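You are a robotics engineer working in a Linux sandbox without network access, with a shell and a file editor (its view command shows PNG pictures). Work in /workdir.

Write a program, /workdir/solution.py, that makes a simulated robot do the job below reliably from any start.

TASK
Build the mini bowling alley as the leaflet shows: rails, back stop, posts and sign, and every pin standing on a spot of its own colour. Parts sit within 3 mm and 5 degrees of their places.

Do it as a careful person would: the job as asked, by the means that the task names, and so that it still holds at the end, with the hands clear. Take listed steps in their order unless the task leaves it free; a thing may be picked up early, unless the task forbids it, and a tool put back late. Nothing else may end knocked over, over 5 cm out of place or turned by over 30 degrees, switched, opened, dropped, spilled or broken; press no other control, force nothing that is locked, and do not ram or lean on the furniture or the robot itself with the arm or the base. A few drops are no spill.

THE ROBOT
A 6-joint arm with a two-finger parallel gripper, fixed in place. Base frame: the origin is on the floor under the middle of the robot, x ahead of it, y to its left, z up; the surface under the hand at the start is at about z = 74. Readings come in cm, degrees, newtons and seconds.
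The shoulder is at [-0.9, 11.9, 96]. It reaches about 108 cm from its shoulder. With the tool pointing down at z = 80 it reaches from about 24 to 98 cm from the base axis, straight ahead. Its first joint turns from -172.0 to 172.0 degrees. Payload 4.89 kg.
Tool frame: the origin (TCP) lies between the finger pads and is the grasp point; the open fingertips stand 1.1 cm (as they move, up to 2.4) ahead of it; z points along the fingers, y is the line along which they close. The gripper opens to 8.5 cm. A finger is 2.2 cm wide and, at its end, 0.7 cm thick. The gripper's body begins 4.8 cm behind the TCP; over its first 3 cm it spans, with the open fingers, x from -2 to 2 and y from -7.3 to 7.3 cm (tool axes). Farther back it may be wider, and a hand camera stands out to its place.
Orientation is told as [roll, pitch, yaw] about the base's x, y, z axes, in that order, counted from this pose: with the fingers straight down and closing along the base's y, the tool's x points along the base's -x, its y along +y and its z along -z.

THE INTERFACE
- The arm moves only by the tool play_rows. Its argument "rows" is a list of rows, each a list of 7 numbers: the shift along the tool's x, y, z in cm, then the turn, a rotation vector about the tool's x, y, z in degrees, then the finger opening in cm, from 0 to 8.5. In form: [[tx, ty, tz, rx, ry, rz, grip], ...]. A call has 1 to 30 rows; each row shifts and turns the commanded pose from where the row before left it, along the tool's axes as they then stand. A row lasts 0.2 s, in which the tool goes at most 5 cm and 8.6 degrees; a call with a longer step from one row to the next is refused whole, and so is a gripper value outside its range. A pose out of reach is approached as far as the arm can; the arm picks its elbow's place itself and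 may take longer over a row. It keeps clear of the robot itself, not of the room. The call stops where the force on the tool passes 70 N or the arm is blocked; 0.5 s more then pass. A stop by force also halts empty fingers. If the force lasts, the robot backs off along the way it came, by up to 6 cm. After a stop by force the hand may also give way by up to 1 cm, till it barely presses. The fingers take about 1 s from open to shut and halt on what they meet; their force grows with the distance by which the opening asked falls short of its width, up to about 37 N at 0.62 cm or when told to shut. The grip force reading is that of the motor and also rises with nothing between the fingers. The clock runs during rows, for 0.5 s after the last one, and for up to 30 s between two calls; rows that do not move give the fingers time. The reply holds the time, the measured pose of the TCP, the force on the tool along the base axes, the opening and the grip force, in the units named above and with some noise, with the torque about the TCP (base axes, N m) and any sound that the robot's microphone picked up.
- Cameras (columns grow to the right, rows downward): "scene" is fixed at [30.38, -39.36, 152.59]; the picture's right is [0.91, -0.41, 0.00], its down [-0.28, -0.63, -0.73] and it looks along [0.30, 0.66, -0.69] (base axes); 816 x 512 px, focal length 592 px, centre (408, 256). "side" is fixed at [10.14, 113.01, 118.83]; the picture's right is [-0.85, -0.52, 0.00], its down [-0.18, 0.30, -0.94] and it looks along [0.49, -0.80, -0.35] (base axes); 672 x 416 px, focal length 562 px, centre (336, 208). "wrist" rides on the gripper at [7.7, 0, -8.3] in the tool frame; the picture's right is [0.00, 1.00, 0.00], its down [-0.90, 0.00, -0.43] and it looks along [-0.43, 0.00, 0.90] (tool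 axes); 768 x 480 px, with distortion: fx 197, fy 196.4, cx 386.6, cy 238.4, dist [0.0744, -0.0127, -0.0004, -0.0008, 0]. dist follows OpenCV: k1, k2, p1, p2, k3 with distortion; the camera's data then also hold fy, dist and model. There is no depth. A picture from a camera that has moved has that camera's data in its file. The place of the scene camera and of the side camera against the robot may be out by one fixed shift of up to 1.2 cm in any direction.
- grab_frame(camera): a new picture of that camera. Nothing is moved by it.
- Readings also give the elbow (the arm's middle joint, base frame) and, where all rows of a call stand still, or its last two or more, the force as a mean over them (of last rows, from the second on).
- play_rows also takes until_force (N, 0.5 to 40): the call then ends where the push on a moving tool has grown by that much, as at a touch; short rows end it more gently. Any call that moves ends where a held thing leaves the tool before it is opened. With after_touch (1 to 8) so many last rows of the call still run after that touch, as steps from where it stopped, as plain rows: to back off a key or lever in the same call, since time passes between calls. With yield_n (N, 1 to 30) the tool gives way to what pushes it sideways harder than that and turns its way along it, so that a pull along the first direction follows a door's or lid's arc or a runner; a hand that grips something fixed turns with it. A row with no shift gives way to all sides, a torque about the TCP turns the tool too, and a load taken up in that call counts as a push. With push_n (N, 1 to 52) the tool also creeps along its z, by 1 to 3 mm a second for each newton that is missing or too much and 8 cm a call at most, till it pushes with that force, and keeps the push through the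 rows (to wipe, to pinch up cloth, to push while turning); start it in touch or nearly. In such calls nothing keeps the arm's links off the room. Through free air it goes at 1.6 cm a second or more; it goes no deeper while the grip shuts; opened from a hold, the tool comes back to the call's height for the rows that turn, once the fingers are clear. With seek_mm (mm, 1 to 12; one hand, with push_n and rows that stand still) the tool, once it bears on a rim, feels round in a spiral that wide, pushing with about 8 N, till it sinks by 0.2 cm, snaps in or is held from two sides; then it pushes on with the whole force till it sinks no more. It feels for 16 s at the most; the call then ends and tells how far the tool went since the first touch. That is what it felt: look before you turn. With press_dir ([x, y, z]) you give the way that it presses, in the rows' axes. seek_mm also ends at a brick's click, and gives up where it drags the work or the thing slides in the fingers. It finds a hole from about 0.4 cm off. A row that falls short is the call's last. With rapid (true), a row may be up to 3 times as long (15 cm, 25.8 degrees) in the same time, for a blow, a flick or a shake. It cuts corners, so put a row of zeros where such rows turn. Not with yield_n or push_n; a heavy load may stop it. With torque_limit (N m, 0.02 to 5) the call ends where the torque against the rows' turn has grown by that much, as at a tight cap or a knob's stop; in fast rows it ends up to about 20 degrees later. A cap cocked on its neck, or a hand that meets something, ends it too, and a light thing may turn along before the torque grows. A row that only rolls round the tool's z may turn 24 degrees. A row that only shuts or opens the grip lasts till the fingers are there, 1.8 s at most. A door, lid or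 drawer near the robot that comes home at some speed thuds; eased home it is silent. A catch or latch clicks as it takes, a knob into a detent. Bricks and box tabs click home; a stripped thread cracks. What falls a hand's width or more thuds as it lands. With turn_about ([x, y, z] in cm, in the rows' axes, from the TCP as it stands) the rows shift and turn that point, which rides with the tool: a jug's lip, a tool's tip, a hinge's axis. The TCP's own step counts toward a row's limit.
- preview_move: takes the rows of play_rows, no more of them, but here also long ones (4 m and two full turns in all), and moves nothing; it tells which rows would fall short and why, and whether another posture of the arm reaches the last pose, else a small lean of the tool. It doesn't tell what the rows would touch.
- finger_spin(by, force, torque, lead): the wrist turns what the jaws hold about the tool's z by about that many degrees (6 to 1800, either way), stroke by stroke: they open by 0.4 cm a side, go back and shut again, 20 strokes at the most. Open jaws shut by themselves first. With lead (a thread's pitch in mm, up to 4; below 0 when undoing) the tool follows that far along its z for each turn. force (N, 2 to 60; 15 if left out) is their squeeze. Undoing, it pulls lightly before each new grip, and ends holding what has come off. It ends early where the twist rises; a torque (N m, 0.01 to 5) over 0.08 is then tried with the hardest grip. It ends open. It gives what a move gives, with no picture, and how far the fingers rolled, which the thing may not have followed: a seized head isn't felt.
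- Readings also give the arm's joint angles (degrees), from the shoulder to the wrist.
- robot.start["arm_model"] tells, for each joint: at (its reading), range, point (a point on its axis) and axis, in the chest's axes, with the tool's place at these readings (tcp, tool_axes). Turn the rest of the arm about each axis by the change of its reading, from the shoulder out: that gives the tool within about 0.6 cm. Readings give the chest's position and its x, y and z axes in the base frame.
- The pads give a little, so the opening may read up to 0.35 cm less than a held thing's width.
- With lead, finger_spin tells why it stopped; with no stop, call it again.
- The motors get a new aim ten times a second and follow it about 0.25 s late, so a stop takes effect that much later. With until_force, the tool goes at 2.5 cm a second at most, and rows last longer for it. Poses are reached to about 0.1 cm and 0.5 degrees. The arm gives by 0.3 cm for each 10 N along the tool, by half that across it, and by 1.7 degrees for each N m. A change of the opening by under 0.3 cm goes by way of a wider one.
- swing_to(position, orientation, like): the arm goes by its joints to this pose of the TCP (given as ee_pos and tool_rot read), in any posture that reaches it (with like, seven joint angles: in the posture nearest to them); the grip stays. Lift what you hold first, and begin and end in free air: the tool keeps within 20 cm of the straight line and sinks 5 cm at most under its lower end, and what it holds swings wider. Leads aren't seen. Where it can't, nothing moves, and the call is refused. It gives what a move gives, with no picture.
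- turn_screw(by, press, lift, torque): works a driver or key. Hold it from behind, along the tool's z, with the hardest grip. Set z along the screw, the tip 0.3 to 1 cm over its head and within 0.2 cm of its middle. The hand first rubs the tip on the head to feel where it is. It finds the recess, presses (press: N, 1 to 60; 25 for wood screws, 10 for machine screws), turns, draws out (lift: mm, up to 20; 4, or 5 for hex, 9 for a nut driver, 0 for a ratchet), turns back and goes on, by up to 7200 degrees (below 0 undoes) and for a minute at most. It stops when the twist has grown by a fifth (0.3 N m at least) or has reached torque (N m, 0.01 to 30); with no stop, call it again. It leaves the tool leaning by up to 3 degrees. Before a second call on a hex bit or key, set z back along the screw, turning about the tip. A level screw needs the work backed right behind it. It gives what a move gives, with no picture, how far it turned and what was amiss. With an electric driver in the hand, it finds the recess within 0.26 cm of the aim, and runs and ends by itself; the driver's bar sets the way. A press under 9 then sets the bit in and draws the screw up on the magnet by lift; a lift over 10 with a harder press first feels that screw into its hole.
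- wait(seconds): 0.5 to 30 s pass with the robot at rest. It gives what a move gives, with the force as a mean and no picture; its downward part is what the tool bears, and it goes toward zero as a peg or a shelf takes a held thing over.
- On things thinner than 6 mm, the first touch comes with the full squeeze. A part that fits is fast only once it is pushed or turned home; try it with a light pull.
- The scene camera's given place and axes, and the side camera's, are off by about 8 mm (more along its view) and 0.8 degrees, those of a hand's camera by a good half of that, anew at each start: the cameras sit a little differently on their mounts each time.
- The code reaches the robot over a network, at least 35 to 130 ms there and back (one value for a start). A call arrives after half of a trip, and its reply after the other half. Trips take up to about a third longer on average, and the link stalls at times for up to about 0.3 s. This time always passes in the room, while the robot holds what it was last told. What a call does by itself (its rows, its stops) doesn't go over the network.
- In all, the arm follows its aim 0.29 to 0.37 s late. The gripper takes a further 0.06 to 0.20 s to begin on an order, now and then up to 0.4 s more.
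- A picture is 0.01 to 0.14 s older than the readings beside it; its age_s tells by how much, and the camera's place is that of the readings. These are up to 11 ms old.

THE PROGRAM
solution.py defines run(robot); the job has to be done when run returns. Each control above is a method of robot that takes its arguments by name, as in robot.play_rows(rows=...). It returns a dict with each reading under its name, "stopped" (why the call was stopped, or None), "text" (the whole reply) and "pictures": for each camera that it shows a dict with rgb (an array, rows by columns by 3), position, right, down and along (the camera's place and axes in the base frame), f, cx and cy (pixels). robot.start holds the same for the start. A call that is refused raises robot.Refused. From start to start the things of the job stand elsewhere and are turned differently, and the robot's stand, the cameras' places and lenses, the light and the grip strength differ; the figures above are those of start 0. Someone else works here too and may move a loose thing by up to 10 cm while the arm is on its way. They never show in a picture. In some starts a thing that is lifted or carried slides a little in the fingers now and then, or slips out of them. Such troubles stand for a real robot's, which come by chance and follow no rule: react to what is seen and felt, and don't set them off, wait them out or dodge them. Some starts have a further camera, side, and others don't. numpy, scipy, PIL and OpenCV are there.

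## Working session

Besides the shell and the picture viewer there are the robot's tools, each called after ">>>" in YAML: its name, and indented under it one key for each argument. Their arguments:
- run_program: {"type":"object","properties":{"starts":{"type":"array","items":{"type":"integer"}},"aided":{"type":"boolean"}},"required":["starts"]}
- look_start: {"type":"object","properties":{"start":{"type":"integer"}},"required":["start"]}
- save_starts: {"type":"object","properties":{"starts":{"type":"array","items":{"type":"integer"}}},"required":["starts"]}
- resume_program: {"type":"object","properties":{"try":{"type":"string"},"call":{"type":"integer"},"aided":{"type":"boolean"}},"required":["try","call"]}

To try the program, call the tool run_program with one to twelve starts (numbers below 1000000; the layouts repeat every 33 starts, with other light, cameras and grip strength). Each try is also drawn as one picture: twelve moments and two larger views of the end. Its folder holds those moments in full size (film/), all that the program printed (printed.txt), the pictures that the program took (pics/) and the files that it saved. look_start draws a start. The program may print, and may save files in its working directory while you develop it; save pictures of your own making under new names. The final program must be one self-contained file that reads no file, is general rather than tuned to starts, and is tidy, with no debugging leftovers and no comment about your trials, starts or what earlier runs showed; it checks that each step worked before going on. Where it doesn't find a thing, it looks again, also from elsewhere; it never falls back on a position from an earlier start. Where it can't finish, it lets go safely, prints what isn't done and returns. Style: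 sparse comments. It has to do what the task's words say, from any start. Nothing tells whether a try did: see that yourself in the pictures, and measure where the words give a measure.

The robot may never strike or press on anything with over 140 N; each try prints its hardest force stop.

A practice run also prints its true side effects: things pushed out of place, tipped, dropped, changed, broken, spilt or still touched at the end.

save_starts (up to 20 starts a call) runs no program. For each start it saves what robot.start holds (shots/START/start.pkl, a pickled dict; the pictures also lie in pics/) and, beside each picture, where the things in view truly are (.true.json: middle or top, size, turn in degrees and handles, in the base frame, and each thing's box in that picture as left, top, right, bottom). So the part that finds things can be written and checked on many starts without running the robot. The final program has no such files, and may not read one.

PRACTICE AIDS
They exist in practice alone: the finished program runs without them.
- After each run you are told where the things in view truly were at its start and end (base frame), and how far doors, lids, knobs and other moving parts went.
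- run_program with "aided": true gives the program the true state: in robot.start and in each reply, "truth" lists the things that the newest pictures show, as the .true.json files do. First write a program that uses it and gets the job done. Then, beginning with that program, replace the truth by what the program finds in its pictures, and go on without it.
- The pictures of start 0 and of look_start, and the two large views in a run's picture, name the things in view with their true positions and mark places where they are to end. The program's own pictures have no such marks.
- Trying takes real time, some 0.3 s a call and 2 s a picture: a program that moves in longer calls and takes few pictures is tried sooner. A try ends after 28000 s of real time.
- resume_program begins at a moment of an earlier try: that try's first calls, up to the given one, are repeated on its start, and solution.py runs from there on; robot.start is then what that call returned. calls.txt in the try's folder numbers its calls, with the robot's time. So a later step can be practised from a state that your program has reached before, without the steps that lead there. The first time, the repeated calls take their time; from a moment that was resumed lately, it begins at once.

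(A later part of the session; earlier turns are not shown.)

```bash
cd /workdir && cat p/30_lane.py p/40_parts.py | head -c 29500
```

```text
# ---------------------------------------------------------------- the lane

SPOTS = np.array([(4.5 * (i - (3 - row) / 2), -12.88 + 3.897 * row, 0) for row in range(4) for i in range(4 - row)])
SPOT_COLOURS = [ROWS[row] for row in range(4) for _ in range(4 - row)]
SPOT_RADIUS = 1.65
LANE_RISE = 2.3
GROOVE_X, GROOVE_MIDDLE, GROOVE_DEPTH = 9.8, 0.73, 0.9
HOLE_X, HOLE_Y, HOLE_DEPTH = 7.0, -20.0, 3.0
SLOT_Y = -16.75
LANE_BOXES = (((-11, -22, -2), (11, 22, 0)), ((-9, -21.3, 0), (9, -18.7, HOLE_DEPTH)))
SLEEVE_DEPTH = 4.05


def search_lane(view, middle, reach, cell):
    """The best match of the spots' pattern in a picture, as (score from 0 to 1, the lane's pose)."""
    steps = np.arange(-reach, reach, cell)
    points = grid(middle[0] + steps, middle[1] + steps, [middle[2]])[:, :, 0]
    chroma, clear = view.sample(view.chroma, points), view.sample(view.clear, points)
    inner = disc(1.2 / cell)
    outer = disc(2.7 / cell)
    gap = disc(2.0 / cell)
    outer -= np.pad(gap, (len(outer) - len(gap)) // 2)
    maps = {}
    for colour in ROWS:
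        within, around = (cv2.filter2D(paint(chroma, colour) * clear, -1, mask / mask.sum()) for mask in (inner, outer))
        maps[colour] = np.maximum(within - 1.5 * around, 0)
    hub, best = SPOTS.mean(0), (0.0, None)
    for angle in np.arange(0, 360, 8 * cell):
        R = turn(angle * Z)
        score = sum(shifted(maps[colour], R @ (spot - hub) / cell) for spot, colour in zip(SPOTS, SPOT_COLOURS))
        if score.max() / len(SPOTS) > best[0]:
            best = score.max() / len(SPOTS), Pose(points[peak(score)] - R @ hub, R)
    return best


def spot_pixels(view, lane, slack=0.1):
    """The indices and the pixels of the spots that show whole."""
    found = [(i, find_circle(view, spot, SPOT_RADIUS, (0.5,) * 3, slack=slack)) for i, spot in enumerate(lane.at(SPOTS))]
    found = [(i, centre) for i, centre in found if centre is not None and view.paint(SPOT_COLOURS[i], centre) > 0.5]
    return [i for i, _ in found], view.pixel(np.reshape([centre for _, centre in found], (-1, 3)))


def calibrate(views, lanes, mount):
    """Fits the camera's place on the hand and the lane's pose to the spots in several views."""
    lane = lanes[0]
    for slack in (0.35, 0.1):
        seen = [spot_pixels(view, guess, slack) for view, guess in zip(views, lanes)]

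        def misses(v):
            spots = lane.varied(np.r_[v[6:9], 0, 0, v[9]]).at(SPOTS)
            for view in views:
                view.pose = view.tool @ mount.varied(v[:6])
            return np.concatenate([(view.pixel(spots[which]) - pixels).ravel()
                                   for view, (which, pixels) in zip(views, seen)] + [0.1 * v[:6]])

        fit = least_squares(misses, np.zeros(10), loss='soft_l1', f_scale=0.3)
        error = np.sqrt(np.mean(misses(fit.x) ** 2))
        mount, lane = mount.varied(fit.x[:6]), lane.varied(np.r_[fit.x[6:9], 0, 0, fit.x[9]])
        lanes = [lane] * len(views)
    good = sum(len(which) >= 6 for which, _ in seen) >= 4 and error < 0.6
    return (mount, lane) if good else None


def track_lane(views, lane):
    """The lane's pose after a small shift on the table, or None where too few spots show."""
    for _ in range(2):
        seen = [(view, *spot_pixels(view, lane)) for view in views]
        if len({i for _, which, _ in seen for i in which}) < 4:
            return None

        def misses(v):
            spots = lane.varied([v[0], v[1], 0, 0, 0, v[2]]).at(SPOTS)
            return np.concatenate([(view.pixel(spots[which]) - pixels).ravel() for view, which, pixels in seen])

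        v = least_squares(misses, np.zeros(3), loss='soft_l1', f_scale=0.3).x
        lane = lane.varied([v[0], v[1], 0, 0, 0, v[2]])
    return lane


# ---------------------------------------------------------------- the parts

class Solid:
    """A box, rounded by a radius, that the hand keeps clear of."""

    def __init__(self, pose, low, high, radius=0.0):
        low, high = np.array(low, float), np.array(high, float)
        self.pose, self.half, self.radius = pose @ Pose((low + high) / 2), (high - low) / 2, radius

    def distance(self, points):
        q = np.abs(self.pose.local(points)) - self.half
        return norm(np.maximum(q, 0)) + np.minimum(q.max(-1), 0) - self.radius


def askew(pose):
    return angle_between(pose.z, Z) > 6


def nudge(pose, pivot, v):
    """The pose shifted by v[:3] and turned by v[3:6] about `pivot`, all in its own axes."""
    return pose @ Pose(pivot + v[:3], turn(v[3:6])) @ Pose(-pivot)


def motion_rows(points, normals, pivot):
    """How far points move along their normals with each part of a nudge."""
    return np.c_[normals, np.radians(np.cross(points - pivot, normals))]


def fit_edges(edges, views, pose, prior, pivot, spans):
    """The pose near this one that best matches a part's edges in these views, and what share of them they confirm."""
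    total = np.zeros(7)
    for span in spans:
        points, normals, offsets, clean = map(np.concatenate, zip(*(edges(view, pose, span) for view in views)))
        if clean.sum() < 12:
            return pose, 0.0
        design = np.c_[motion_rows(points, normals, pivot), np.ones(len(offsets))][clean]
        v, miss = robust_solve(design, offsets[clean], 0.05, np.r_[prior, 0.02], total)
        pose, total[:6] = nudge(pose, pivot, v), total[:6] + v[:6]
    return pose, np.sum(miss < 0.12) / len(clean)


class Rod:
    """A turned part. Its frame lies in the middle of its foot, with z along its axis."""

    def __init__(self, name, colour, outline, holds, proof, stripes=(-1, -1)):
        self.name, self.colour, self.holds, self.proof, self.stripes = name, colour, holds, proof, stripes
        self.outline = np.array(outline, float)
        self.length, self.radius = self.outline[-1, 1], self.outline[:, 0].max()
        edges = np.diff(self.outline, axis=0)
        slopes = bearing(edges) - 90
        rings = []
        for start, edge, slope, after in zip(self.outline, edges, slopes, np.r_[slopes[1:], 90]):
            rings += [(*(start + t * edge), slope) for t in np.linspace(0, 1, int(norm(edge) / 0.3) + 2)]
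            rings += [(*(start + edge), a) for a in np.arange(slope, after, 12)[1:]]
        r, h, slope = (column[:, None, None] for column in np.array(rings).T)
        around = heading(np.arange(0, 360, 7.5))
        self.skin = r * around + h * Z
        self.normals = np.cos(np.radians(slope)) * around + np.sin(np.radians(slope)) * Z

    def width(self, h):
        return 2 * np.interp(h, self.outline[1:-1, 1], self.outline[1:-1, 0])

    def plain(self, h):
        return (h < self.stripes[0]) | (h > self.stripes[1])

    def grip(self, hold, tilt):
        """The tool's pose in the part's frame, for a hand that holds it at this height and leans this far from its axis."""
        R = turn(tilt * Y) @ axes(-Z, X)
        depth = max(1.3 * np.cos(np.radians(tilt)), 1.1)
        return Pose(hold * Z - (fingertip(0) - depth) * R[:, 2], R)

    def balls(self):
        h = np.linspace(0.6 * self.radius, self.length - 0.5, 9)
        return np.c_[0 * h, 0 * h, h, np.maximum(self.width(h), self.width(h + 1)) / 2]

    def solids(self, pose):
        body = self.outline[self.outline[:, 0] > 0.9 * self.radius, 1].max()
        top = self.width(self.length - 0.6) / 2
        return [Solid(pose, 0.5 * self.radius * Z, (body - 0.4) * Z, self.radius),
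                Solid(pose, (body - 0.4) * Z, (self.length - 0.4) * Z, top + 0.05)]

    def edges(self, view, pose, span):
        """The outline's points in sight, their normals, how far out from them an edge shows, and if it is a clean one."""
        eye = pose.local(view.pose.p)
        facing = ((self.skin - eye) * self.normals).sum(-1) > 0
        rim = facing != np.roll(facing, 1, 1)
        rim[1:] |= facing[1:] != facing[:-1]
        rim &= self.plain(self.skin[..., 2])
        points, normals = self.skin[rim], self.normals[rim]
        keep = np.unique(np.round(view.pixel(pose.at(points)) / 2) @ [1e4, 1], return_index=True)[1]
        points, rays = points[keep], unit(points[keep] - eye)
        normals = unit(normals[keep] - rays * (normals[keep] * rays).sum(-1, keepdims=True))
        sight = points + 0.3 * normals - eye
        h = np.linspace(0, self.length, 18)
        crossings = eye + sight[:, None] * ((h - eye[2]) / (sight[:, 2:] + 1e-9))[..., None]
        outermost = (norm(crossings[..., :2]) > self.width(h) / 2).all(1)
        points, normals = points[outermost], normals[outermost]
        t = np.arange(-min(span, 0.9 * self.radius), span + 0.01, 0.04)
        pixels = view.pixel(pose.at(points[:, None] + normals[:, None] * t[:, None]))
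        painted = paint(sample(view.chroma, pixels), self.colour)
        rough = t[np.argmax(np.cumsum(painted - 0.5, 1), 1)]
        slope = (np.gradient(sample(view.rgb, pixels), axis=1) ** 2).sum(-1) + 1e-6
        slope *= np.exp(-((t - rough[:, None]) / 0.2) ** 2)
        inner = t < rough[:, None]
        clean = (inner.sum(1) > 2) & (rough < span - 0.1) & (np.abs(painted - inner).mean(1) < 0.2)
        seen = sample(view.clear, pixels).min(1) > 0.99
        return points[seen], normals[seen], (slope @ t / slope.sum(1))[seen], clean[seen]

    def fit(self, views, pose, prior, pivot=None):
        pivot = self.length / 2 * Z if pivot is None else pivot
        return fit_edges(self.edges, views, pose, np.r_[prior, 1e-3], pivot, (0.9, 0.6, 0.45))

    def locate_held(self, view, pose, pivot, first):
        """The pose in the fingers, in which the part may have turned a little about the pads, or None."""
        pose, support = self.fit([view], pose, (0.2, 0.08, 0.03, 0.5, 2.0), pivot)
        return pose if support > 0.5 else None

    def fit_top(self, views, pose):
        return pose, 0.0

    def cover(self, view, pose):
        """What share of the part's inside shows its colour, or None where too little of it is in sight."""
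        h = np.linspace(0.7, self.length - 0.5, 14)
        h = h[self.plain(h), None]
        across = unit(np.cross(pose.z, pose.p - view.pose.p))
        points = np.concatenate([pose.p + h * pose.z + side * 0.3 * self.width(h) * across for side in (-1, 0, 1)])
        free = view.sees(points) & (open_to(view.sample(view.chroma, points), self.colour) > 0.7)
        return np.mean(view.paint(self.colour, points[free]) > 0.5) if free.mean() > 0.35 else None

    def search(self, volume, lying, floors, least, most=12):
        h = np.linspace(0.8, self.length - 0.7, 9)
        h = h[self.plain(h) & (lying or h > self.length - 8)]
        if lying:
            model = Pose((-self.length / 2, 0, self.radius), axes(X, Z))
            ring, angles = np.array([Y, -Y]), np.arange(0, 360, 10)
        else:
            model, ring, angles = Pose(), heading(np.arange(0, 360, 60)), [0]
        around = (h[:, None] * Z + ring[:, None] * (self.width(h)[:, None] / 2 + 0.9)).reshape(-1, 3)
        beyond = np.array([self.length + 1.0, -1.0][:1 + lying])[:, None] * Z
        points = model.at(np.r_[h[:, None] * Z, around, beyond])
        weights = np.r_[np.full(len(h), 1 / len(h)), np.full(len(around), -0.5 / len(around)), np.full(len(beyond), -0.1)]
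        return [(score, pose @ model) for score, pose in
                itertools.islice(volume.search(points, weights, angles, floors, least, apart=1.7), most)]


class Pin(Rod):
    RINGS = np.array([2.55, 3.05, 3.45, 3.8, 4.3])

    def fit_top(self, views, pose):
        """The pose of a standing pin, told by its flat top, and how well the views agree on it."""
        top = pose.at((self.length - 0.03) * Z)
        found = [(view, find_circle(view, top, 0.885, (0.5, 0.35, 0.25, 0.25), least=0.6))
                 for view in views if angle_between(view.pose.p - top, Z) < 60]
        shifts = np.array([centre - top for view, centre in found if centre is not None and norm(centre - top) < 0.9
                           and strength(view.sample(view.chroma, centre), self.colour) > 0.12])
        if len(shifts) == 0:
            return pose, 0.0
        misses = norm(shifts - np.median(shifts, 0))
        if np.sum(misses < 0.15) < max(min(len(views), 2), len(shifts) / 2):
            return pose, 0.0
        return pose.moved(shifts[misses < 0.15].mean(0)), 1 - np.minimum(misses, 0.3).mean()

    def locate_held(self, view, pose, pivot, first):
        """The pose in the fingers, told by the two white rings, or None. Small turns are left to the touch and to a later look."""
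        pitches, scores = np.arange(-100, 100, 0.5), []
        for pitch in pitches:
            guess = nudge(pose, pivot, np.r_[0, 0, 0, pitch * Y])
            around = heading(bearing(guess.local(view.pose.p)) + np.arange(-40, 41, 10))
            colours = view.sample(view.rgb, guess.at(self.radius * around + self.RINGS[:, None, None] * Z))
            white = np.log(colours.min(-1) + 8).mean(1)
            scores.append(white[1::2].min() - white[::2].mean() - np.ptp(white[::2]) / 3)
        scores = np.array(scores)
        if scores[np.abs(pitches) < 7].max() > max(0.08, 0.6 * scores.max()):
            return pose
        return nudge(pose, pivot, np.r_[0, 0, 0, pitches[np.argmax(scores)] * Y]) if scores.max() > 0.2 else None


Grip = namedtuple('Grip', 'liking entry tool gauge opening')


class Panel:
    """A cardboard part. Its frame lies in the middle of its lower edge, with x along it and z up."""
    FLUTE, GAUGE = 0.765, 0.48

    def __init__(self, name, top_line, ends, travel, push, slack, holds, slots=(), thickness=0.3):
        self.name, self.top_line, self.holds, self.thickness = name, np.array(top_line, float), holds, thickness
        self.half, self.height = self.top_line[-1, 0], self.top_line[0, 1]
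        self.ends, self.travel, self.push, self.slack = np.array(ends), travel, push, slack
        corners, stretches = np.r_[self.top_line, [(self.half, 0), (-self.half, 0)], self.top_line[:1]], []
        for a, b in [*zip(corners, corners[1:]), *np.array(slots)]:
            run = unit(b - a) * min(norm(b - a) - 0.6, 2.3)
            count = int(norm(b - a) / (3.5 if a[1] == b[1] else 1.4)) + 1
            stretches += [(middle, run) for middle in np.linspace(a + 0.7 * run, b - 0.7 * run, count)]
        self.outline, self.runs = np.insert(stretches, 1, 0, axis=-1).swapaxes(0, 1)

    def top(self, s, w=0.0):
        s, w = np.broadcast_arrays(s, w)
        return np.stack([s, w, np.interp(s, *self.top_line.T)], -1)

    def balls(self):
        top = self.top(np.linspace(-self.half, self.half, int(self.half) + 2))
        return np.c_[np.r_[top, top * [1, 1, 0] + 0.3 * Z], np.full(2 * len(top), self.thickness / 2 + 0.15)]

    def solids(self, pose):
        spans = zip(self.top_line, self.top_line[1:])
        return [Solid(pose, (a[0], 0, 0), (b[0], 0, max(a[1], b[1])), self.thickness / 2) for a, b in spans]

    def flat(self, pose):
        return pose.z[2] < 0.33

    def grips(self, pose):
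        """The ways to take the part, in its frame. If it leans, the hand meets it at `entry` and rolls it up on its lower edge."""
        if self.flat(pose):
            return self.flat_grips(pose)
        if not askew(pose):
            tools = [(0.1 * (depth - side), Pose(self.top(self.holds[0]) - depth * Z, axes(-Z, side * X)))
                     for side, depth in itertools.product((-1, 1), (0.1, 1.0))]
            return [Grip(liking, tool, tool, self.GAUGE, self.GAUGE + 1.5) for liking, tool in tools]
        grips = []
        for side, s, slant, bite in itertools.product((-1, 1), self.holds, (0, 15, 30, 42, 52), (1.8, 1.0)):
            top, tangent = self.top(s), np.tan(np.radians(slant))
            tool = Pose(top - min(top[2] - 3.9, 0.1) * Z, axes(-Z, side * X))
            R = turn(-np.sign(pose.y[2]) * slant * X) @ tool.R
            entry = Pose(top - bite / 2 * np.hypot(1, tangent) * Z + (bite / 2 - fingertip(0)) * R[:, 2], R)
            liking = 0.3 * (bite - 1.8) - (slant / 90) ** 2 - 0.02 * abs(s - self.holds[0]) - 0.1 * side
            grips.append(Grip(liking, entry, tool, self.GAUGE, self.GAUGE + 0.9 + bite * tangent))
        return grips

    def flat_grips(self, pose):
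        grips = []
        for side, s in itertools.product((-1, 1), self.holds):
            width, R = self.top(s)[2], axes(-np.sign(pose.y[2]) * Y, side * X)
            opening = min(width + 1.2, 8.5)
            tool = Pose(np.array([s, 0, width / 2]) + (self.thickness / 2 - fingertip(opening)) * R[:, 2], R)
            grips += [Grip(-abs(s) / 50, tool, tool, width - 0.1, opening)] * (width in self.top_line[:, 1])
        return grips

    def search(self, speckle, least, roll=0, angles=None, top=2.5):
        """Yields (score, pose) where the flutes of the top edge show."""
        model = Pose(R=turn(roll * X))
        on = model.at(self.top(np.linspace(0.5 - self.half, self.half - 0.5, 16)))
        beside = np.r_[on[::3] + 1.6 * Y, on[1::3] - 1.6 * Y]
        beyond = model.at(self.top(np.outer([-1, 1], self.half + np.array([0.9, 1.8])).ravel()))
        weights = np.r_[np.full(16, 1 / 16), np.full(len(beside), -0.7 / len(beside)), np.full(4, -1 / 16)]
        angles = np.arange(0, 180 if self.height == self.top_line[-1, 1] else 360, 36 / self.half) if angles is None else angles
        for score, pose in speckle.search(np.r_[on, beside, beyond], weights, angles, TABLE + np.arange(0, top, 0.4), least):
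            yield score, pose @ model

    def search_flat(self, lines, roll, angles, floors):
        """Yields (score, pose) where the two long edges show."""
        model = Pose(R=turn(roll * X))
        top = self.top(np.linspace(0.5 - self.half, self.half - 0.5, 16))
        beyond = self.top(np.outer([-1, 1], self.half + np.array([0.9, 1.8])).ravel())
        points = np.r_[top, top * X, top[::2] * [1, 1, 0.3], top[1::2] * [1, 1, 0.7], beyond, beyond * X]
        weights = np.repeat([1 / 32, -1 / 16, -1 / 40], [32, 16, 8])
        for score, pose in lines.search(model.at(points), weights, angles, floors, 0.05):
            yield score, pose @ model

    def edges(self, view, pose, span):
        """The outline's stretches in sight, their normals, how far out from them an edge shows, and if it is a clean one."""
        eye = pose.local(view.pose.p)
        normals = unit(np.cross(self.runs, self.outline - eye)) * np.sign(eye[1])
        t = np.arange(-span - 0.3, span + 0.31, 0.06)
        stretches = self.outline[:, None] + self.runs[:, None] * np.linspace(-0.46, 0.46, 12)[:, None]
        pixels = view.pixel(pose.at(stretches[:, None] + (normals[:, None] * t[:, None])[:, :, None]))
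        slope = uniform_filter1d(norm(np.gradient(tones(sample(view.rgb, pixels)).mean(2), axis=1)), 5, axis=1)
        best = np.argmax(np.minimum(slope, 0.05) * np.exp(-(t / (span + 0.2)) ** 2) + 0.01 * slope, 1)
        weight = slope ** 2 * (np.abs(t - t[best, None]) < 0.26) + 1e-14
        clean = slope[np.arange(len(best)), best] > 0.004 + 1.5 * np.percentile(slope, 20, axis=1)
        seen = (sample(view.clear, pixels).min((1, 2)) > 0.99) & (np.abs(unit(self.outline - eye)[:, 1]) > 0.2)
        return self.outline[seen], normals[seen], (weight @ t / weight.sum(1))[seen], clean[seen]

    def fit_face(self, views, pose):
        """The pose near this one that best matches the outline, and how well that and the face's colour confirm it."""
        def sight(view):
            rays = pose.local(view.pose.p) - self.outline
            return view.sees(pose.at(self.outline)) @ (np.minimum(np.abs(unit(rays)[:, 1]), 0.5) / norm(rays))

        def fit(guess):
            return fit_edges(self.edges, views, guess, (1, 1, 1, 15, 3, 3), self.top(0.0) / 2, (0.8, 0.5, 0.35, 0.35))

        views = sorted(views, key=sight)[-6:]
        pose, support = fit(pose)
        if support > 0.45:
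            pose, support = max((fit(pose @ Pose(shift * X)) for shift in (0, -1.4, 1.4)), key=lambda found: found[1])
        face = pose.at(self.top(np.linspace(2.5 - self.half, self.half - 2.5, 14))[:, None] * grid([1], [1], [0.25, 0.5, 0.75])[0])
        fitting = np.concatenate([self.coloured(view, face)[view.sees(face)] for view in views])
        return pose, support * fitting.sum() / max(len(fitting), 60)

    def coloured(self, view, points):
        return view.paint('wood', points) > 0.5

    def sightings(self, view, pose, span):
        """Places along the top edge, and how far across from them the flutes show."""
        s = np.arange(self.ends[0] + 0.2, self.ends[1] - 0.2, self.FLUTE / 8)
        w = np.arange(-span - 0.3, span + 0.31, 0.05)
        pixels = view.pixel(pose.at(self.top(s[:, None], w)))
        light = np.sqrt(sample(view.rgb, pixels)[..., 0] + 8)
        seen = cv2.erode(sample(view.clear, pixels).min(1)[:, None], np.ones((9, 1))) > 0.99
        ripple = (light - cv2.blur(light, (1, 8))) * seen * np.exp(-2j * np.pi * s / self.FLUTE)[:, None]
        found = []
        for i in range(0, len(s) - 32, 12):
            window = np.hanning(34)[1:-1] * seen[i:i + 32, 0]
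            energy = np.abs(window @ ripple[i:i + 32] / 16) ** 2
            middle = np.argmax(np.convolve(energy, np.ones(7), 'same'))
            near = np.abs(w - w[middle]) < 0.33
            if window.sum() > 14 and abs(w[middle]) <= span and energy[near].mean() > 0.002 + 3 * np.median(energy[~near]):
                found.append((s[i + 16], energy[near] @ w[near] / energy[near].sum()))
        return np.reshape(found, (-1, 2)).T

    def line_up(self, view, pose, spans):
        """The pose moved across and turned to match the top edge in a view from straight over it, or None."""
        for span in spans:
            s, w = self.sightings(view, pose, span)
            if len(s) < 4:
                return None
            v, miss = robust_solve(np.c_[np.ones(len(s)), np.radians(s)], w, 0.05, (2, 10), (0, 0))
            pose = pose.varied([0, v[0], 0, 0, 0, v[1]])
        return pose if np.median(miss) < 0.08 else None

    def end_shown(self, view, pose, end, span):
        """The point, on the line of the top edge, at which one of its ends shows, or None."""
        t = np.arange(-span - 1, span + 0.6, 0.04)
        points = pose.at(self.top(end + np.sign(end) * t[:, None], np.array([-0.4, 0.4, -0.1, 0, 0.1])))
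        seen = view.sees(points).all(1)
        if not seen[t < 0.4].all():
            return None
        colours = np.sqrt(view.sample(view.rgb, points[seen]) + 8)
        beside = np.linspace(colours[:, 0], colours[:, 1], 5, axis=1)
        unlike = norm(colours[:, 2:, None] - beside[:, None]).min(2).mean(1)
        last = 24
        for _ in range(2):
            usual = np.median(unlike[max(last - 24, 0):last + 1])
            last = np.argmax(np.cumsum(np.minimum(unlike, usual) - 0.45 * usual))
        return points[last, 3] if 10 < last < len(unlike) - 6 else None

    def match_ends(self, views, pose, span, rise):
        """The pose moved along, and up by about `rise` at most, to match the ends, and how many sightings agree."""
        normals, gaps = [], []
        for view, end in itertools.product(views, self.ends):
            point = self.end_shown(view, self.line_up(view, pose, (0.5,)) or pose, end, span)
            if point is not None:
                normals.append(unit(np.cross(pose.local(point) - pose.local(view.pose.p), Y)))
                gaps.append(normals[-1] @ (pose.local(point) - self.top(end)))
        if len(gaps) < 3:
            return pose, 0
        v, miss = robust_solve(np.array(normals)[:, ::2], np.array(gaps), 0.07, (3, rise), (0, 0))
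        return pose @ Pose([v[0], 0, v[1]]), np.sum(miss < 0.2)

    def edge_points(self):
        return self.top(np.arange(*self.ends, self.FLUTE / 8)[:, None], np.array([-0.08, 0, 0.08]))

    def locate(self, views, pose):
        """The pose that matches the top edge in views from straight over it, or None."""
        pair = max(itertools.combinations(views, 2), key=lambda pair: abs((pair[0].pose.p - pair[1].pose.p) @ pose.x))
        pose, pivot = self.match_ends(views, Pose(pose.p, axes(Z, pose.x)), 2.0, 3)[0], self.top(0.0)
        frames = [self.line_up(view, pose, (0.5,)) or pose for view in pair]

        def likeness(options):
            points = nudged(self.edge_points(), pivot, options)
            return alike(*(flutes(view, frame.at(points)) for view, frame in zip(pair, frames)))

        v, best = climb(likeness, [0], [0], np.arange(-0.55, 0.56, 0.11), np.arange(-6, 6.1, 7 / self.half))
        pose, agreeing = self.match_ends(views, nudge(frames[0], pivot, np.r_[v[:3], v[3] * Y]), 0.7, 1e-3)
        return pose if best > 0.4 and agreeing >= 3 and abs((pair[0].pose.p - pair[1].pose.p) @ pose.x) > 4 else None

    def locate_held(self, view, pose, pivot, first):
        """The pose in the fingers, or None. `first` is the view and the pose from when the part was gripped."""
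        first_view, first_pose = first
        pivot = np.r_[first_pose.local(first_view.pose.p)[0], pivot[1:]]
        edge = first_pose.local((self.line_up(first_view, first_pose, (0.4,)) or first_pose).at(self.edge_points()))
        edge = edge[(np.abs(edge[:, 0, 0] - pivot[0]) < 8) & first_view.sees(first_pose.at(edge)).all(1)]
        if len(edge) < 24:
            return None
        pattern = flutes(first_view, first_pose.at(edge))

        def likeness(options):
            return alike(pattern, flutes(view, pose.at(nudged(edge, pivot, options)))) - (options / (3, 3, 30, 60)) ** 2 @ np.ones(4)

        along = np.arange(-0.2, 0.21, 0.1)
        v, best = climb(likeness, along, (-0.04, 0, 0.04), np.arange(-0.3, 0.31, 0.1), (-1.5, 0, 1.5))
        if best < 0.8:
            v, best = climb(likeness, along, (v[1], v[1] + 0.02), np.arange(-3.6, 1.5, 0.12), np.arange(-10, 10.1, 2.5))
        return nudge(pose, pivot, np.r_[v[0], 0, v[2], 0, v[3], 0]) if best > 0.5 else None


class BackStop(Panel):
    def coloured(self, view, points):
        return ~super().coloured(view, points) & (view.sample(view.rgb, points).max(-1) < np.median(view.rgb[::8, ::8]))


class Sign(Panel):
    """Where the sign lies flat, it is told by the white frame on its face and taken by its upper and lower edge."""
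    MIDDLE, FRAME = 2.75 * Z, np.array([5.85, 0, 2.4])

    def flat_grips(self, pose):
        grips = []
        for side, lean, along in itertools.product((-1, 1), (0, -15, 15, -30, 30, -42, 42), (0, -2.5, 2.5)):
            R = turn(lean * Z) @ axes(-np.sign(pose.y[2]) * Y, side * X)
            back = fingertip(self.height) + (1.1 * abs(R[0, 2]) - 0.55) / abs(R[1, 2])
            tool = Pose(self.MIDDLE + along * X - back * R[:, 2], R)
            grips.append(Grip(-abs(lean) / 100 - abs(along) / 20, tool, tool, self.height - 0.1, self.height + 1.4))
        return grips

    def edges(self, view, pose, span):
        """The frame's points in sight, their normals, how far out from them its line shows, and if it is a clean one."""
        eye, along = pose.local(view.pose.p), np.linspace(-0.85, 0.85, 17)
        frame = np.array([(side, 0, t) for side in (-1, 1) for t in along[::2]] + [(t, 0, side) for side in (-1, 1) for t in along])
        points, normals = self.MIDDLE + self.FRAME * frame + 0.18 * np.sign(eye[1]) * Y, np.trunc(frame)
        t = np.arange(-span - 0.24, span + 0.25, 0.03)
        pixels = view.pixel(pose.at(points[:, None] + normals[:, None] * t[:, None]))
        light = np.sqrt(sample(view.rgb[..., 0], pixels) + 8)
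        ridge = light[:, 8:-8] - np.maximum(light[:, :-16], light[:, 16:])
        weight = np.maximum(ridge - 0.6 * ridge.max(1, keepdims=True), 1e-9)
        normals[:, 1] = ((points - eye) * normals).sum(1) / (eye - points)[:, 1]
        seen = sample(view.clear, pixels).min(1) > 0.99
        return points[seen], normals[seen], (weight @ t[8:-8] / weight.sum(1))[seen], ridge.max(1)[seen] > 0.5

    def fit_face(self, views, pose):
        """The sleeves, which end short of the upper edge, tell which way up the sign lies."""
        views = [view for view in nearest_views(views, pose.at(self.MIDDLE), 10) if abs(unit(pose.local(view.pose.p))[1]) > 0.4][:6]
        if len(views) < 2:
            return pose, 0.0
        pose, support = fit_edges(self.edges, views, pose, (1, 1, 1, 10, 10, 10), self.MIDDLE, (0.9, 0.6, 0.4, 0.25))
        probes = pose.at(grid([-7, 7], [0], [0.4, 1.8, 3.7, 5.1]))
        colours = np.array([view.sample(view.rgb, probes) for view in views])
        lower, _, upper = norm(np.diff(colours, axis=-2)).mean((0, 1, 2))
        return pose if upper > lower else nudge(pose, self.MIDDLE, np.r_[0, 0, 0, 180 * Y]), support

    def locate_held(self, view, pose, pivot, first):
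        if abs(pose.local(view.pose.p)[1]) < 2:
            return super().locate_held(view, pose, pivot, first)
        pose, support = fit_edges(self.edges, [view], pose, (0.5, 0.3, 0.03, 1, 0.3, 3), self.MIDDLE, (0.9, 0.6, 0.4, 0.25))
        return pose if support > 0.6 else None


def nudged(points, pivot, options):
    """The points for each option of a shift and a pitch."""
    return np.einsum('nij,swj->nswi', turn(options[:, 3:] * Y), points - pivot) + pivot + options[:, None, None, :3]


def flutes(view, points):
    """The fine pattern along rows of points, and where it is in sight."""
    pixels = view.pixel(points)
    light = np.sqrt(sample(view.rgb[..., 0], pixels) + 8)
    return light - uniform_filter1d(light, 8, axis=-2), uniform_filter1d(sample(view.clear, pixels), 9, axis=-2) > 0.99


def a
```

```bash
cd /workdir && cat p/30_lane.py p/40_parts.py | tail -c +29501
```

```text
like(a, b):
    seen = a[1] & b[1]
    both, first, second = ((p * q * seen).sum((-2, -1)) for p, q in ((a[0], b[0]), (a[0], a[0]), (b[0], b[0])))
    return both / np.sqrt(first * second + 1e-6) * (seen.mean((-2, -1)) > 0.5)


def climb(merit, *ranges):
    """The option of highest merit on a grid, refined, and its merit."""
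    options = grid(*ranges).reshape(-1, len(ranges))
    around = grid(*([0] if len(r) < 2 else (r[1] - r[0]) * np.arange(-1, 2) for r in ranges)).reshape(-1, len(ranges))
    for fineness in (0.5, 0.5, 0.25, 0.25, 0.1, 0):
        merits = merit(options)
        options = options[np.argmax(merits)] + fineness * around
    return options[0], merits.max()


PIN_OUTLINE = [(0, 0), (1.3, 0), (1.43, 0.15), (1.48, 4.0), (1.42, 4.6), (1.27, 5.2), (1.03, 5.85), (0.82, 6.4),
               (0.74, 6.85), (0.74, 7.25), (0.9, 7.27), (0.9, 8.4), (0.82, 8.5), (0, 8.5)]
PINS = {colour: Pin(colour + ' pin', colour, PIN_OUTLINE, holds=(7.9, 1.6), proof=0.35, stripes=(2.3, 4.3)) for colour in ROWS}
POST = Rod('post', 'wood', [(0, 0), (0.4, 0), (0.5, 0.15), (0.5, 13.35), (0.4, 13.5), (0, 13.5)], holds=(10.8, 12.4, 8.8),
           proof=0.7)
RAIL = Panel('rail', [(-19.2, 6.1), (-6.7, 6.1), (2.9, 3.1), (19.2, 3.1)], ends=(-19.24, 18.6), travel=GROOVE_DEPTH,
             push=5, slack=(0.27, 0.35, 0.25), holds=(-5.0, -7.8, 4.5), slots=[[(-17.6, 3.6), (-17.6, 5.7)]])
BACK_STOP = BackStop('back stop', [(-11.4, 8.2), (11.4, 8.2)], ends=(-10.98, 10.98), travel=5.3, push=14, slack=(0.2, 0.45, 0.25),
                     holds=(0.0, -3.5, 3.5), slots=[[(x, 0.4), (x, 2.5)] for x in (-GROOVE_X, GROOVE_X)])
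SIGN = Sign('sign', [(-7.8, 5.5), (7.8, 5.5)], ends=(-6.24, 6.24), travel=SLEEVE_DEPTH, push=5, slack=(0.35, 0.35, 0.4),
            holds=(0.0, -3.0, 3.0), thickness=1.6)
```

```bash
cd /workdir && cat p/50_find.py p/60_room.py
```

```text
# ---------------------------------------------------------------- finding things

STAND_HEIGHT = 5.5
TABLE_PATCH, LANE_PATCH = (84, 132), (64, 96)
FACE_PROOF = 0.62


class Thing:
    def __init__(self, kind, pose):
        self.kind, self.pose, self.place = kind, pose, None
        self.moves, self.rechecked = 0, False

    @property
    def balls(self):
        balls = self.kind.balls()
        return np.c_[self.pose.at(balls[:, :3]), balls[:, 3]]

    @property
    def middle(self):
        return self.balls[:, :3].mean(0)

    @property
    def upright(self):
        return self.pose.z[2] > 0.9

    @property
    def floor(self):
        return self.pose.p[2] if self.upright else self.pose.at([2 * Z, self.kind.holds[0] * Z])[:, 2].min() - self.kind.radius

    def touches(self, other):
        if norm(self.pose.p - other.pose.p) > 30:
            return False
        balls = self.balls
        return min((solid.distance(balls[:, :3]) - balls[:, 3]).min() for solid in other.kind.solids(other.pose)) < 0.3

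    def overlaps(self, other):
        return min(solid.distance(self.balls[:, :3]).min() for solid in other.kind.solids(other.pose)) < 0.2


def fit_at_rest(views, thing, leeway=0.05):
    """A rod refitted as it stands or lies on its floor, and what share of its outline the views confirm."""
    views = nearest_views(views, thing.middle)
    if not views:
        return thing.pose, 0.0
    if thing.upright:
        pose, support = thing.kind.fit_top(views, thing.pose)
        if not support:
            pose, support = thing.kind.fit(views, thing.pose, (2, 2, leeway, 5 * leeway, 5 * leeway))
            return max((pose, support), thing.kind.fit_top(views, pose), key=lambda fit: fit[1])
        return pose, support
    return thing.kind.fit(views, Pose(thing.pose.p, axes(thing.pose.z, Z)), (leeway, 2, 2, 20, 10 * leeway))


def has_gone(views, thing, least=0.45):
    views = nearest_views(views, thing.middle)
    if thing.upright and thing.kind.fit_top(views, thing.pose)[1]:
        return False
    covers = [thing.kind.cover(view, thing.pose) for view in views]
    covers = [cover for cover in covers if cover is not None]
    return bool(covers) and np.percentile(covers, 70) < least


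def off_the_spots(view, lane, colour):
    weight = view.clear * open_to(view.chroma, colour)
    for spot in lane.at(SPOTS[np.array(SPOT_COLOURS) == colour]):
        rim = spot + (SPOT_RADIUS + 0.1) * heading(np.arange(0, 360, 20))
        if view.pose.local(rim)[:, 2].min() > 2:
            cv2.fillConvexPoly(weight, np.round(view.pixel(rim)).astype(np.int32), 0)
    return weight


def search_rods(views, lane, frame, size, kind, count, others):
    """Up to `count` rods of a kind, standing or lying in a patch of the table, apart from these other things."""
    floors = [TABLE, MAT, lane.p[2]]
    volume = Volume(views, lambda view: paint(view.chroma, kind.colour), frame, size,
                    lambda view: off_the_spots(view, lane, kind.colour))
    guesses = kind.search(volume, False, floors, 0.4) + kind.search(volume, True, floors, 0.45)
    rivals = []
    for _, guess in sorted(guesses, key=lambda guess: -guess[0]):
        rough = Thing(kind, guess)
        if sum(support > 0.6 for support, _ in rivals) >= 4 * count \
                or any(rough.overlaps(thing) for support, thing in rivals if support > 0.6):
            continue
        poses = [guess] if rough.upright else [guess, guess @ Pose(kind.length * Z, turn(180 * X))]
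        for pose, floor in itertools.product(poses, floors):
            thing = Thing(kind, pose.moved((floor - rough.floor) * Z))
            if len(nearest_views(views, thing.middle)) > 1 and abs(floor - rough.floor) < 1.5:
                thing.pose, support = fit_at_rest(views, thing)
                rivals.append((support, thing))
    found = []
    for support, thing in sorted(rivals, key=lambda rival: -rival[0]):
        if len(found) < count and support > 0.36 and not has_gone(views, thing) \
                and not any(thing.overlaps(other) for other in found + others):
            loose, better = fit_at_rest(views, thing, leeway=0.5)
            found.append(Thing(kind, loose if better > support + 0.08 else thing.pose))
    return found


def update_pins(views, lane, frame, size, things):
    """The things, with their pins refitted, dropped where they have gone, and added to from a patch of the table."""
    sure, doubtful = [], []
    for thing in things:
        if thing.kind in PINS.values() and len(nearest_views(views, thing.middle)) > 1:
            pose, support = fit_at_rest(views, thing)
            if support < 0.4:
                doubtful += [] if has_gone(views, thing) else [thing]
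                continue
            thing.pose = pose
        sure.append(thing)
    for colour, kind in PINS.items():
        lacking = SPOT_COLOURS.count(colour) - sum(thing.kind is kind for thing in sure)
        if lacking:
            found = search_rods(views, lane, frame, size, kind, lacking, sure)
            found += [thing for thing in doubtful if thing.kind is kind and not any(map(thing.overlaps, found))]
            sure += found[:lacking]
    return sure


def find_posts(views, wood, lane, count, others, fixtures):
    """Up to `count` posts, standing or else lying, apart from these other things."""
    found = []
    for lying, floors, least, proof in ((False, [MAT, lane.p[2]], 0.55, 0.3), (True, [TABLE, MAT, MAT + 0.8], 0.35, 0.6)):
        guesses = POST.search(wood, lying, floors, least, most=50) if len(found) < count else []
        fits = [fit_at_rest(views, Thing(POST, pose), 0.6 if lying else 0.05) for _, pose in guesses]
        for pose, support in sorted(fits, key=lambda fit: -fit[1]):
            post = Thing(POST, pose)
            if len(found) < count and support > proof and not any(map(post.overlaps, found + others)) \
                    and all(solid.distance(post.middle) > 0 for solid in fixtures):
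                found.append(post)
    return found


def find_racks(wood, known):
    """The low wooden racks on the mat, as solids, apart from these known ones."""
    cells = grid(*map(np.arange, wood.shape), [0])[:, :, 0] * wood.CELL
    found = wood.level(MAT + 1.6) > 0.38
    points = wood.frame.at(cells[found] + (MAT + 0.9) * Z)
    found[found] = np.min([solid.distance(points) for solid in known], 0) > 0.7
    boxes = [(cells[box][0, 0], cells[box][-1, -1]) for box in find_objects(label(found)[0])]
    return [Solid(wood.frame, low + MAT * Z, high + (MAT + 2.4) * Z, 0.2) for low, high in boxes if 0.5 < norm(high - low) < 14]


def distinct(guesses, count, others):
    """The first `count` of these panels that are not just another reading of an earlier one or of these other things."""
    found = []
    for thing in guesses:
        gaps = [solid.distance(thing.balls[:, :3]) for other in found + others for solid in other.kind.solids(other.pose)]
        if len(found) < count and (not gaps or np.mean(np.min(gaps, 0) < 1.5) < 0.4):
            found.append(thing)
    return found


def find_standing(speckle, kind, count, others):
    return distinct([Thing(kind, pose) for _, pose in itertools.islice(kind.search(speckle, 0.45), 8)], count, others)


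def find_fallen(views, speckle, lane, kind, count, others):
    """Up to `count` panels of a kind in any pose, told by their outline. The likelier headings are tried first."""
    fits = []
    for yaw in 90 * (kind is RAIL) + np.array([0, 25, -25, 50, -50, 77, -77]):
        angles = yaw + np.add.outer([0, 180] if kind is RAIL else [0], np.arange(-13, 13.1, 24 / kind.half)).ravel()
        lines = Volume(views, lambda view: view.lines(lane.R @ heading(yaw)), lane, LANE_PATCH)
        searches = [kind.search(speckle, 0.2, roll, angles, top=3.7) for roll in range(-60, 61, 15)]
        searches += [kind.search_flat(lines, roll, angles, floors) for roll in (-90, -76, 76, 90)
                     for floors in ([TABLE + 0.2, MAT + 0.2], [76.0, 76.4, 76.8], np.arange(78.4, 82.1, 0.4))]
        fits += [kind.fit_face(views, pose) for search in searches for _, pose in itertools.islice(search, 3)]
        good = [Thing(kind, pose) for pose, support in sorted(fits, key=lambda fit: -fit[1]) if support > FACE_PROOF]
        found = distinct(good, count, others)
        found += find_standing(speckle, kind, count - len(found), others + found)
        if len(found) == count:
            break
    return found


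def find_sign(views, frame, size):
    volume = Volume(views, lambda view: paint(view.chroma, 'teal'), frame, size)
    face = grid(np.linspace(-5.5, 5.5, 6), [0], [0.5, 1.2, 4.0, 4.7]).reshape(-1, 3)
    weights, around = np.r_[np.full(24, 1 / 24), np.full(24, -0.3 / 24)], SIGN.MIDDLE + (face - SIGN.MIDDLE) * [1.3, 1, 2.4]
    fits = []
    for roll in (90, 60, 35):
        model = Pose(0.8 * Z, turn(roll * X))
        guesses = volume.search(model.at(np.r_[face, around]), weights, np.arange(0, 360, 4), np.arange(TABLE, 81, 0.8), 0.3)
        fits += [SIGN.fit_face(views, pose @ model) for _, pose in itertools.islice(guesses, 1)]
    pose, support = max(fits, key=lambda fit: fit[1], default=(None, 0))
    if support > FACE_PROOF and angle_between(pose.z, Z) > 15:
        return [Thing(SIGN, pose)]
    for _, pose in volume.search(np.r_[face, face[::2] + 2 * Y, face[1::2] - 2 * Y], weights, np.arange(0, 180, 4),
                                 [TABLE, MAT, frame.p[2]], 0.1):
        return [Thing(SIGN, pose)]
    return []


def surface_points(views):
    """Points in space from the features that neighbouring views share."""
    sift, features, points = cv2.SIFT_create(500), [], []
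    for view in views:
        grey = cv2.cvtColor(view.rgb, cv2.COLOR_RGB2GRAY).astype(np.uint8)
        keys, looks = sift.detectAndCompute(grey, (view.clear * 255).astype(np.uint8))
        if len(keys) > 5:
            features.append((view.pose.p, view.ray([key.pt for key in keys]), looks))
    for (a, rays_a, looks_a), (b, rays_b, looks_b) in itertools.combinations(features, 2):
        for best, second in cv2.BFMatcher().knnMatch(looks_a, looks_b, k=2) if norm(a - b) < 24 else []:
            rays = np.array([rays_a[best.queryIdx], rays_b[best.trainIdx]])
            if best.distance < 0.8 * second.distance and angle_between(*rays) > 8:
                point, miss = meet(np.array([a, b]), rays)
                if miss[0] < 0.08 and (point - a) @ rays[0] > 5:
                    points.append(point)
    return np.reshape(points, (-1, 3))


def find_leaflet(views):
    """The leaflet's frame (x along its foot, y into it, z up its face) and its half width, or None."""
    points = surface_points(views)
    points = points[(points[:, 2] > TABLE + 8) & (points[:, 2] < TABLE + 30)]
    if len(points) < 30:
        return None
    trios = points[np.random.default_rng(0).integers(len(points), size=(400, 3))]
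    normals = unit(np.cross(trios[:, 1] - trios[:, 0], trios[:, 2] - trios[:, 0]))
    near = np.abs(((points - trios[:, :1]) * normals[:, None]).sum(-1)) < 0.4
    face = points[near[np.argmax(near.sum(1) * (np.abs(normals[:, 2]) < 0.8) * (norm(normals) > 0.5))]]
    if len(face) < 30:
        return None
    normal = np.linalg.svd(face - face.mean(0), full_matrices=False)[2][2]
    normal *= np.sign(normal @ (face.mean(0) - views[0].pose.p))
    along = unit(np.cross(normal, Z))
    frame = Pose(face.mean(0), axes(np.cross(along, normal), along))
    low, high = np.percentile(frame.local(face)[:, 0], [1, 99])
    return frame @ Pose([(low + high) / 2, 0, (TABLE - frame.p[2]) / frame.z[2]]), (high - low) / 2 + 1.3


def find_stand_end(views, level, start):
    """Where the wooden stand ends beyond one end of the leaflet; a wide guess where it does not show."""
    along = start + np.sign(start) * np.arange(0, 12, 0.1)
    points = level.at(grid(along, [5, 7, 9], [STAND_HEIGHT])[:, :, 0])
    for view in nearest_views(views, points[50, 1]):
        if level.local(view.pose.p)[0] / start > 1 and view.sees(points).all():
            wood = np.median(np.maximum(strength(view.sample(view.chroma, points), 'wood'), 0), 1)
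            inner, outer = wood[5:20].mean(), np.median(wood[-25:])
            if inner > outer + 0.12:
                return along[np.argmax(np.cumsum(wood - (inner + outer) / 2))]
    return along[85]


# ---------------------------------------------------------------- getting about

class Room:
    """Knows what stands on the table, and takes the hand about without touching it."""

    def __init__(self, robot):
        self.arm = Arm(robot)
        self.kin = self.arm.kin
        self.lane, self.things, self.fixtures, self.racks, self.misses = None, [], [], [], []
        self.held = self.grip = self.gauge = self.origin = self.first_sight = None

    def fence_off(self, views, leaflet, half):
        """Keeps the hand off the leaflet, its stand, and the wall and the sill behind them."""
        level = Pose(leaflet.p, axes(Z, leaflet.x))
        low, high = (find_stand_end(views, level, side * half) for side in (-1, 1))
        self.fixtures = [Solid(leaflet, (-half, 0, 6), (half, 25, 40)), Solid(level, (low, 3, 0), (high, 30, STAND_HEIGHT)),
                         Solid(level, (-200, 24, 0), (200, 99, 99)), Solid(level, (-200, 21, 28), (200, 99, 99))]

    @property
    def furniture(self):
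        return self.fixtures + [Solid(self.lane, *box) for box in LANE_BOXES if self.lane]

    def clearance(self, p, R, opening, floor, target=None):
        """The least gap, at each of these poses of the tool, between the hand with its load and all else.

        The fingers may touch the target, and they alone may come down to a floor below the mat.
        """
        balls = hand_balls(opening)
        if self.held:
            load = self.held.kind.balls()
            balls = np.r_[balls, np.c_[self.grip.local(load[:, :3]), load[:, 3]]]
        points = np.concatenate([p[..., None, :] + balls[:, :3] @ np.swapaxes(R, -1, -2), self.kin.solve(p, R)[3]], -2)
        gaps = points[..., 2] - max(floor, MAT)
        gaps[..., :FINGER_BALLS] = points[..., :FINGER_BALLS, 2] - floor
        solids = [(solid, 0) for solid in self.furniture + self.racks]
        for thing in self.things:
            if thing is not self.held:
                solids += [(solid, FINGER_BALLS * (thing is target)) for solid in thing.kind.solids(thing.pose)]
        for solid, first in solids:
            if solid.distance(p).min() < 32:
                gaps[..., first:] = np.minimum(gaps[..., first:], solid.distance(points[..., first:, :]))
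        return (gaps - np.r_[balls[:, 3], 6, 6, 6]).min(-1)

    def rate(self, tools, backs, opening, floor=MAT, target=None):
        """How much room the hand has on its straight way in to each pose, from `back` beside it; -inf out of reach."""
        p, R = np.array([tool.p for tool in tools]), np.array([tool.R for tool in tools])
        p = p[:, None] + np.reshape(backs, (-1, 1, 3)) * np.array([0, 0.12, 0.3, 0.6, 1])[:, None]
        R = np.broadcast_to(R[:, None], p.shape + (3,))
        rooms = np.full(len(p), -np.inf)
        within = self.kin.spare(p, R).min(1) > 0.3
        if within.any():
            rooms[within] = self.clearance(p[within], R[within], opening, floor, target).min(1)
        return rooms

    def ways(self, start, goal):
        yield [goal]
        for pull, rise in itertools.product((0, 8, 18), (0, 5, 11, 20)):
            height = max(start.p[2], goal.p[2]) + rise
            yield [end.moved((height - end.p[2]) * Z - pull * self.outward(end.p)) for end in (start, goal)] + [goal]

    def outward(self, point):
        return unit((point - self.kin.base) * [1, 1, 0])

    def travel(self, goal):
        start, options = self.arm.aim, []
        opening = self.arm.opening if self.held else max(self.arm.opening, self.arm.grip)
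        for way in self.ways(start, goal):
            legs = [self.kin.between(a, b, int(norm(b.p - a.p) / 1.5 + self.kin.between(a, b, 1)[2] / 5) + 1)
                    for a, b in zip([start] + way, way)]
            p, R = np.concatenate([[start.p]] + [leg[0] for leg in legs]), np.concatenate([[start.R]] + [leg[1] for leg in legs])
            if self.kin.spare(p, R)[1:].min() < -0.5:
                continue
            gaps = self.clearance(p, R, opening, TABLE + 5)
            wanted = np.minimum(gaps[0] + 0.08 * norm(p - start.p), gaps[-1] + 0.08 * norm(p - goal.p))
            options.append(((gaps - np.minimum(wanted, 1.8)).min(), way))
            if options[-1][0] > -0.15:
                break
        shortfall, way = max(options, key=lambda option: option[0], default=(-np.inf, None))
        if shortfall < -1.2:
            raise Trouble('no free way for the hand')
        self.go(*way, step=3.0 if self.held else 4.5)

    def go(self, *goals, step=2.0):
        if not self.arm.move(*goals, step=step):
            raise Trouble(f'a move was stopped: {self.arm.stopped}')

    def station(self, eye, points, facings=np.arange(0, 360, 30), leans=(0, 20, 40), pulls=np.arange(0, 33, 3)):
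        """A pose of the tool that puts the camera at or near `eye` with these points in the open, or None."""
        mount, out = self.arm.mount, self.outward(eye)
        turns = [turn(lean * np.cross(out, Z)) @ axes(-Z, -heading(facing)) for lean in leans for facing in facings]
        wide, tall = (1.0, 0.4) if np.ndim(points) == 1 else (1.55, 0.55)
        for pull in pulls:
            tools = [Pose(eye - pull * out - R @ mount.p, R) for R in turns]
            sights = np.array([(tool @ mount).local(np.atleast_2d(points)) for tool in tools])
            across, down = sights[..., :2].T / np.maximum(sights[..., 2].T, 1e-3)
            fine = ((np.abs(across) < wide) & (np.abs(down + 0.4) < tall)).all(0)
            fine &= self.rate(tools, 0 * Z, self.arm.grip, TABLE + 5) > 1.5
            if fine.any():
                return min(itertools.compress(tools, fine),
                           key=lambda tool: self.kin.between(self.arm.aim, tool, 1)[2] + 4 * angle_between(tool.z, -Z))

    def pictures(self, sights, **options):
        """Views from as many of these (eye, point) pairs as can be reached."""
        views = []
        for eye, point in sights:
            tool = self.station(eye, point, **options)
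            if tool:
                self.travel(tool)
                views.append(self.arm.picture())
        return views

    def look_round(self, point, count=4, height=24):
        first = bearing(self.arm.aim.p - point)
        return self.pictures([(point + 10 * heading(first + 360 * i / count) + height * Z, point) for i in range(count)])

    def follow_lane(self, views):
        """Takes up any shift of the board, which lies loose, with all that is built on it."""
        lane, hub = track_lane(views, self.lane), self.lane.at(SPOTS.mean(0))
        for view in sorted(views, key=lambda view: norm(view.pose.p - hub))[:2]:
            if not lane:
                score, guess = search_lane(view, hub, 22, 0.3)
                lane = score > 0.3 and track_lane(views, guess)
        if lane and (norm(lane.at(SPOTS) - self.lane.at(SPOTS)).max() > 0.08 or angle_between(lane.x, self.lane.x) > 0.3):
            for thing in self.things:
                if thing.place:
                    thing.pose = lane @ self.lane.inverse() @ thing.pose
            self.lane = lane
        return bool(lane)
```

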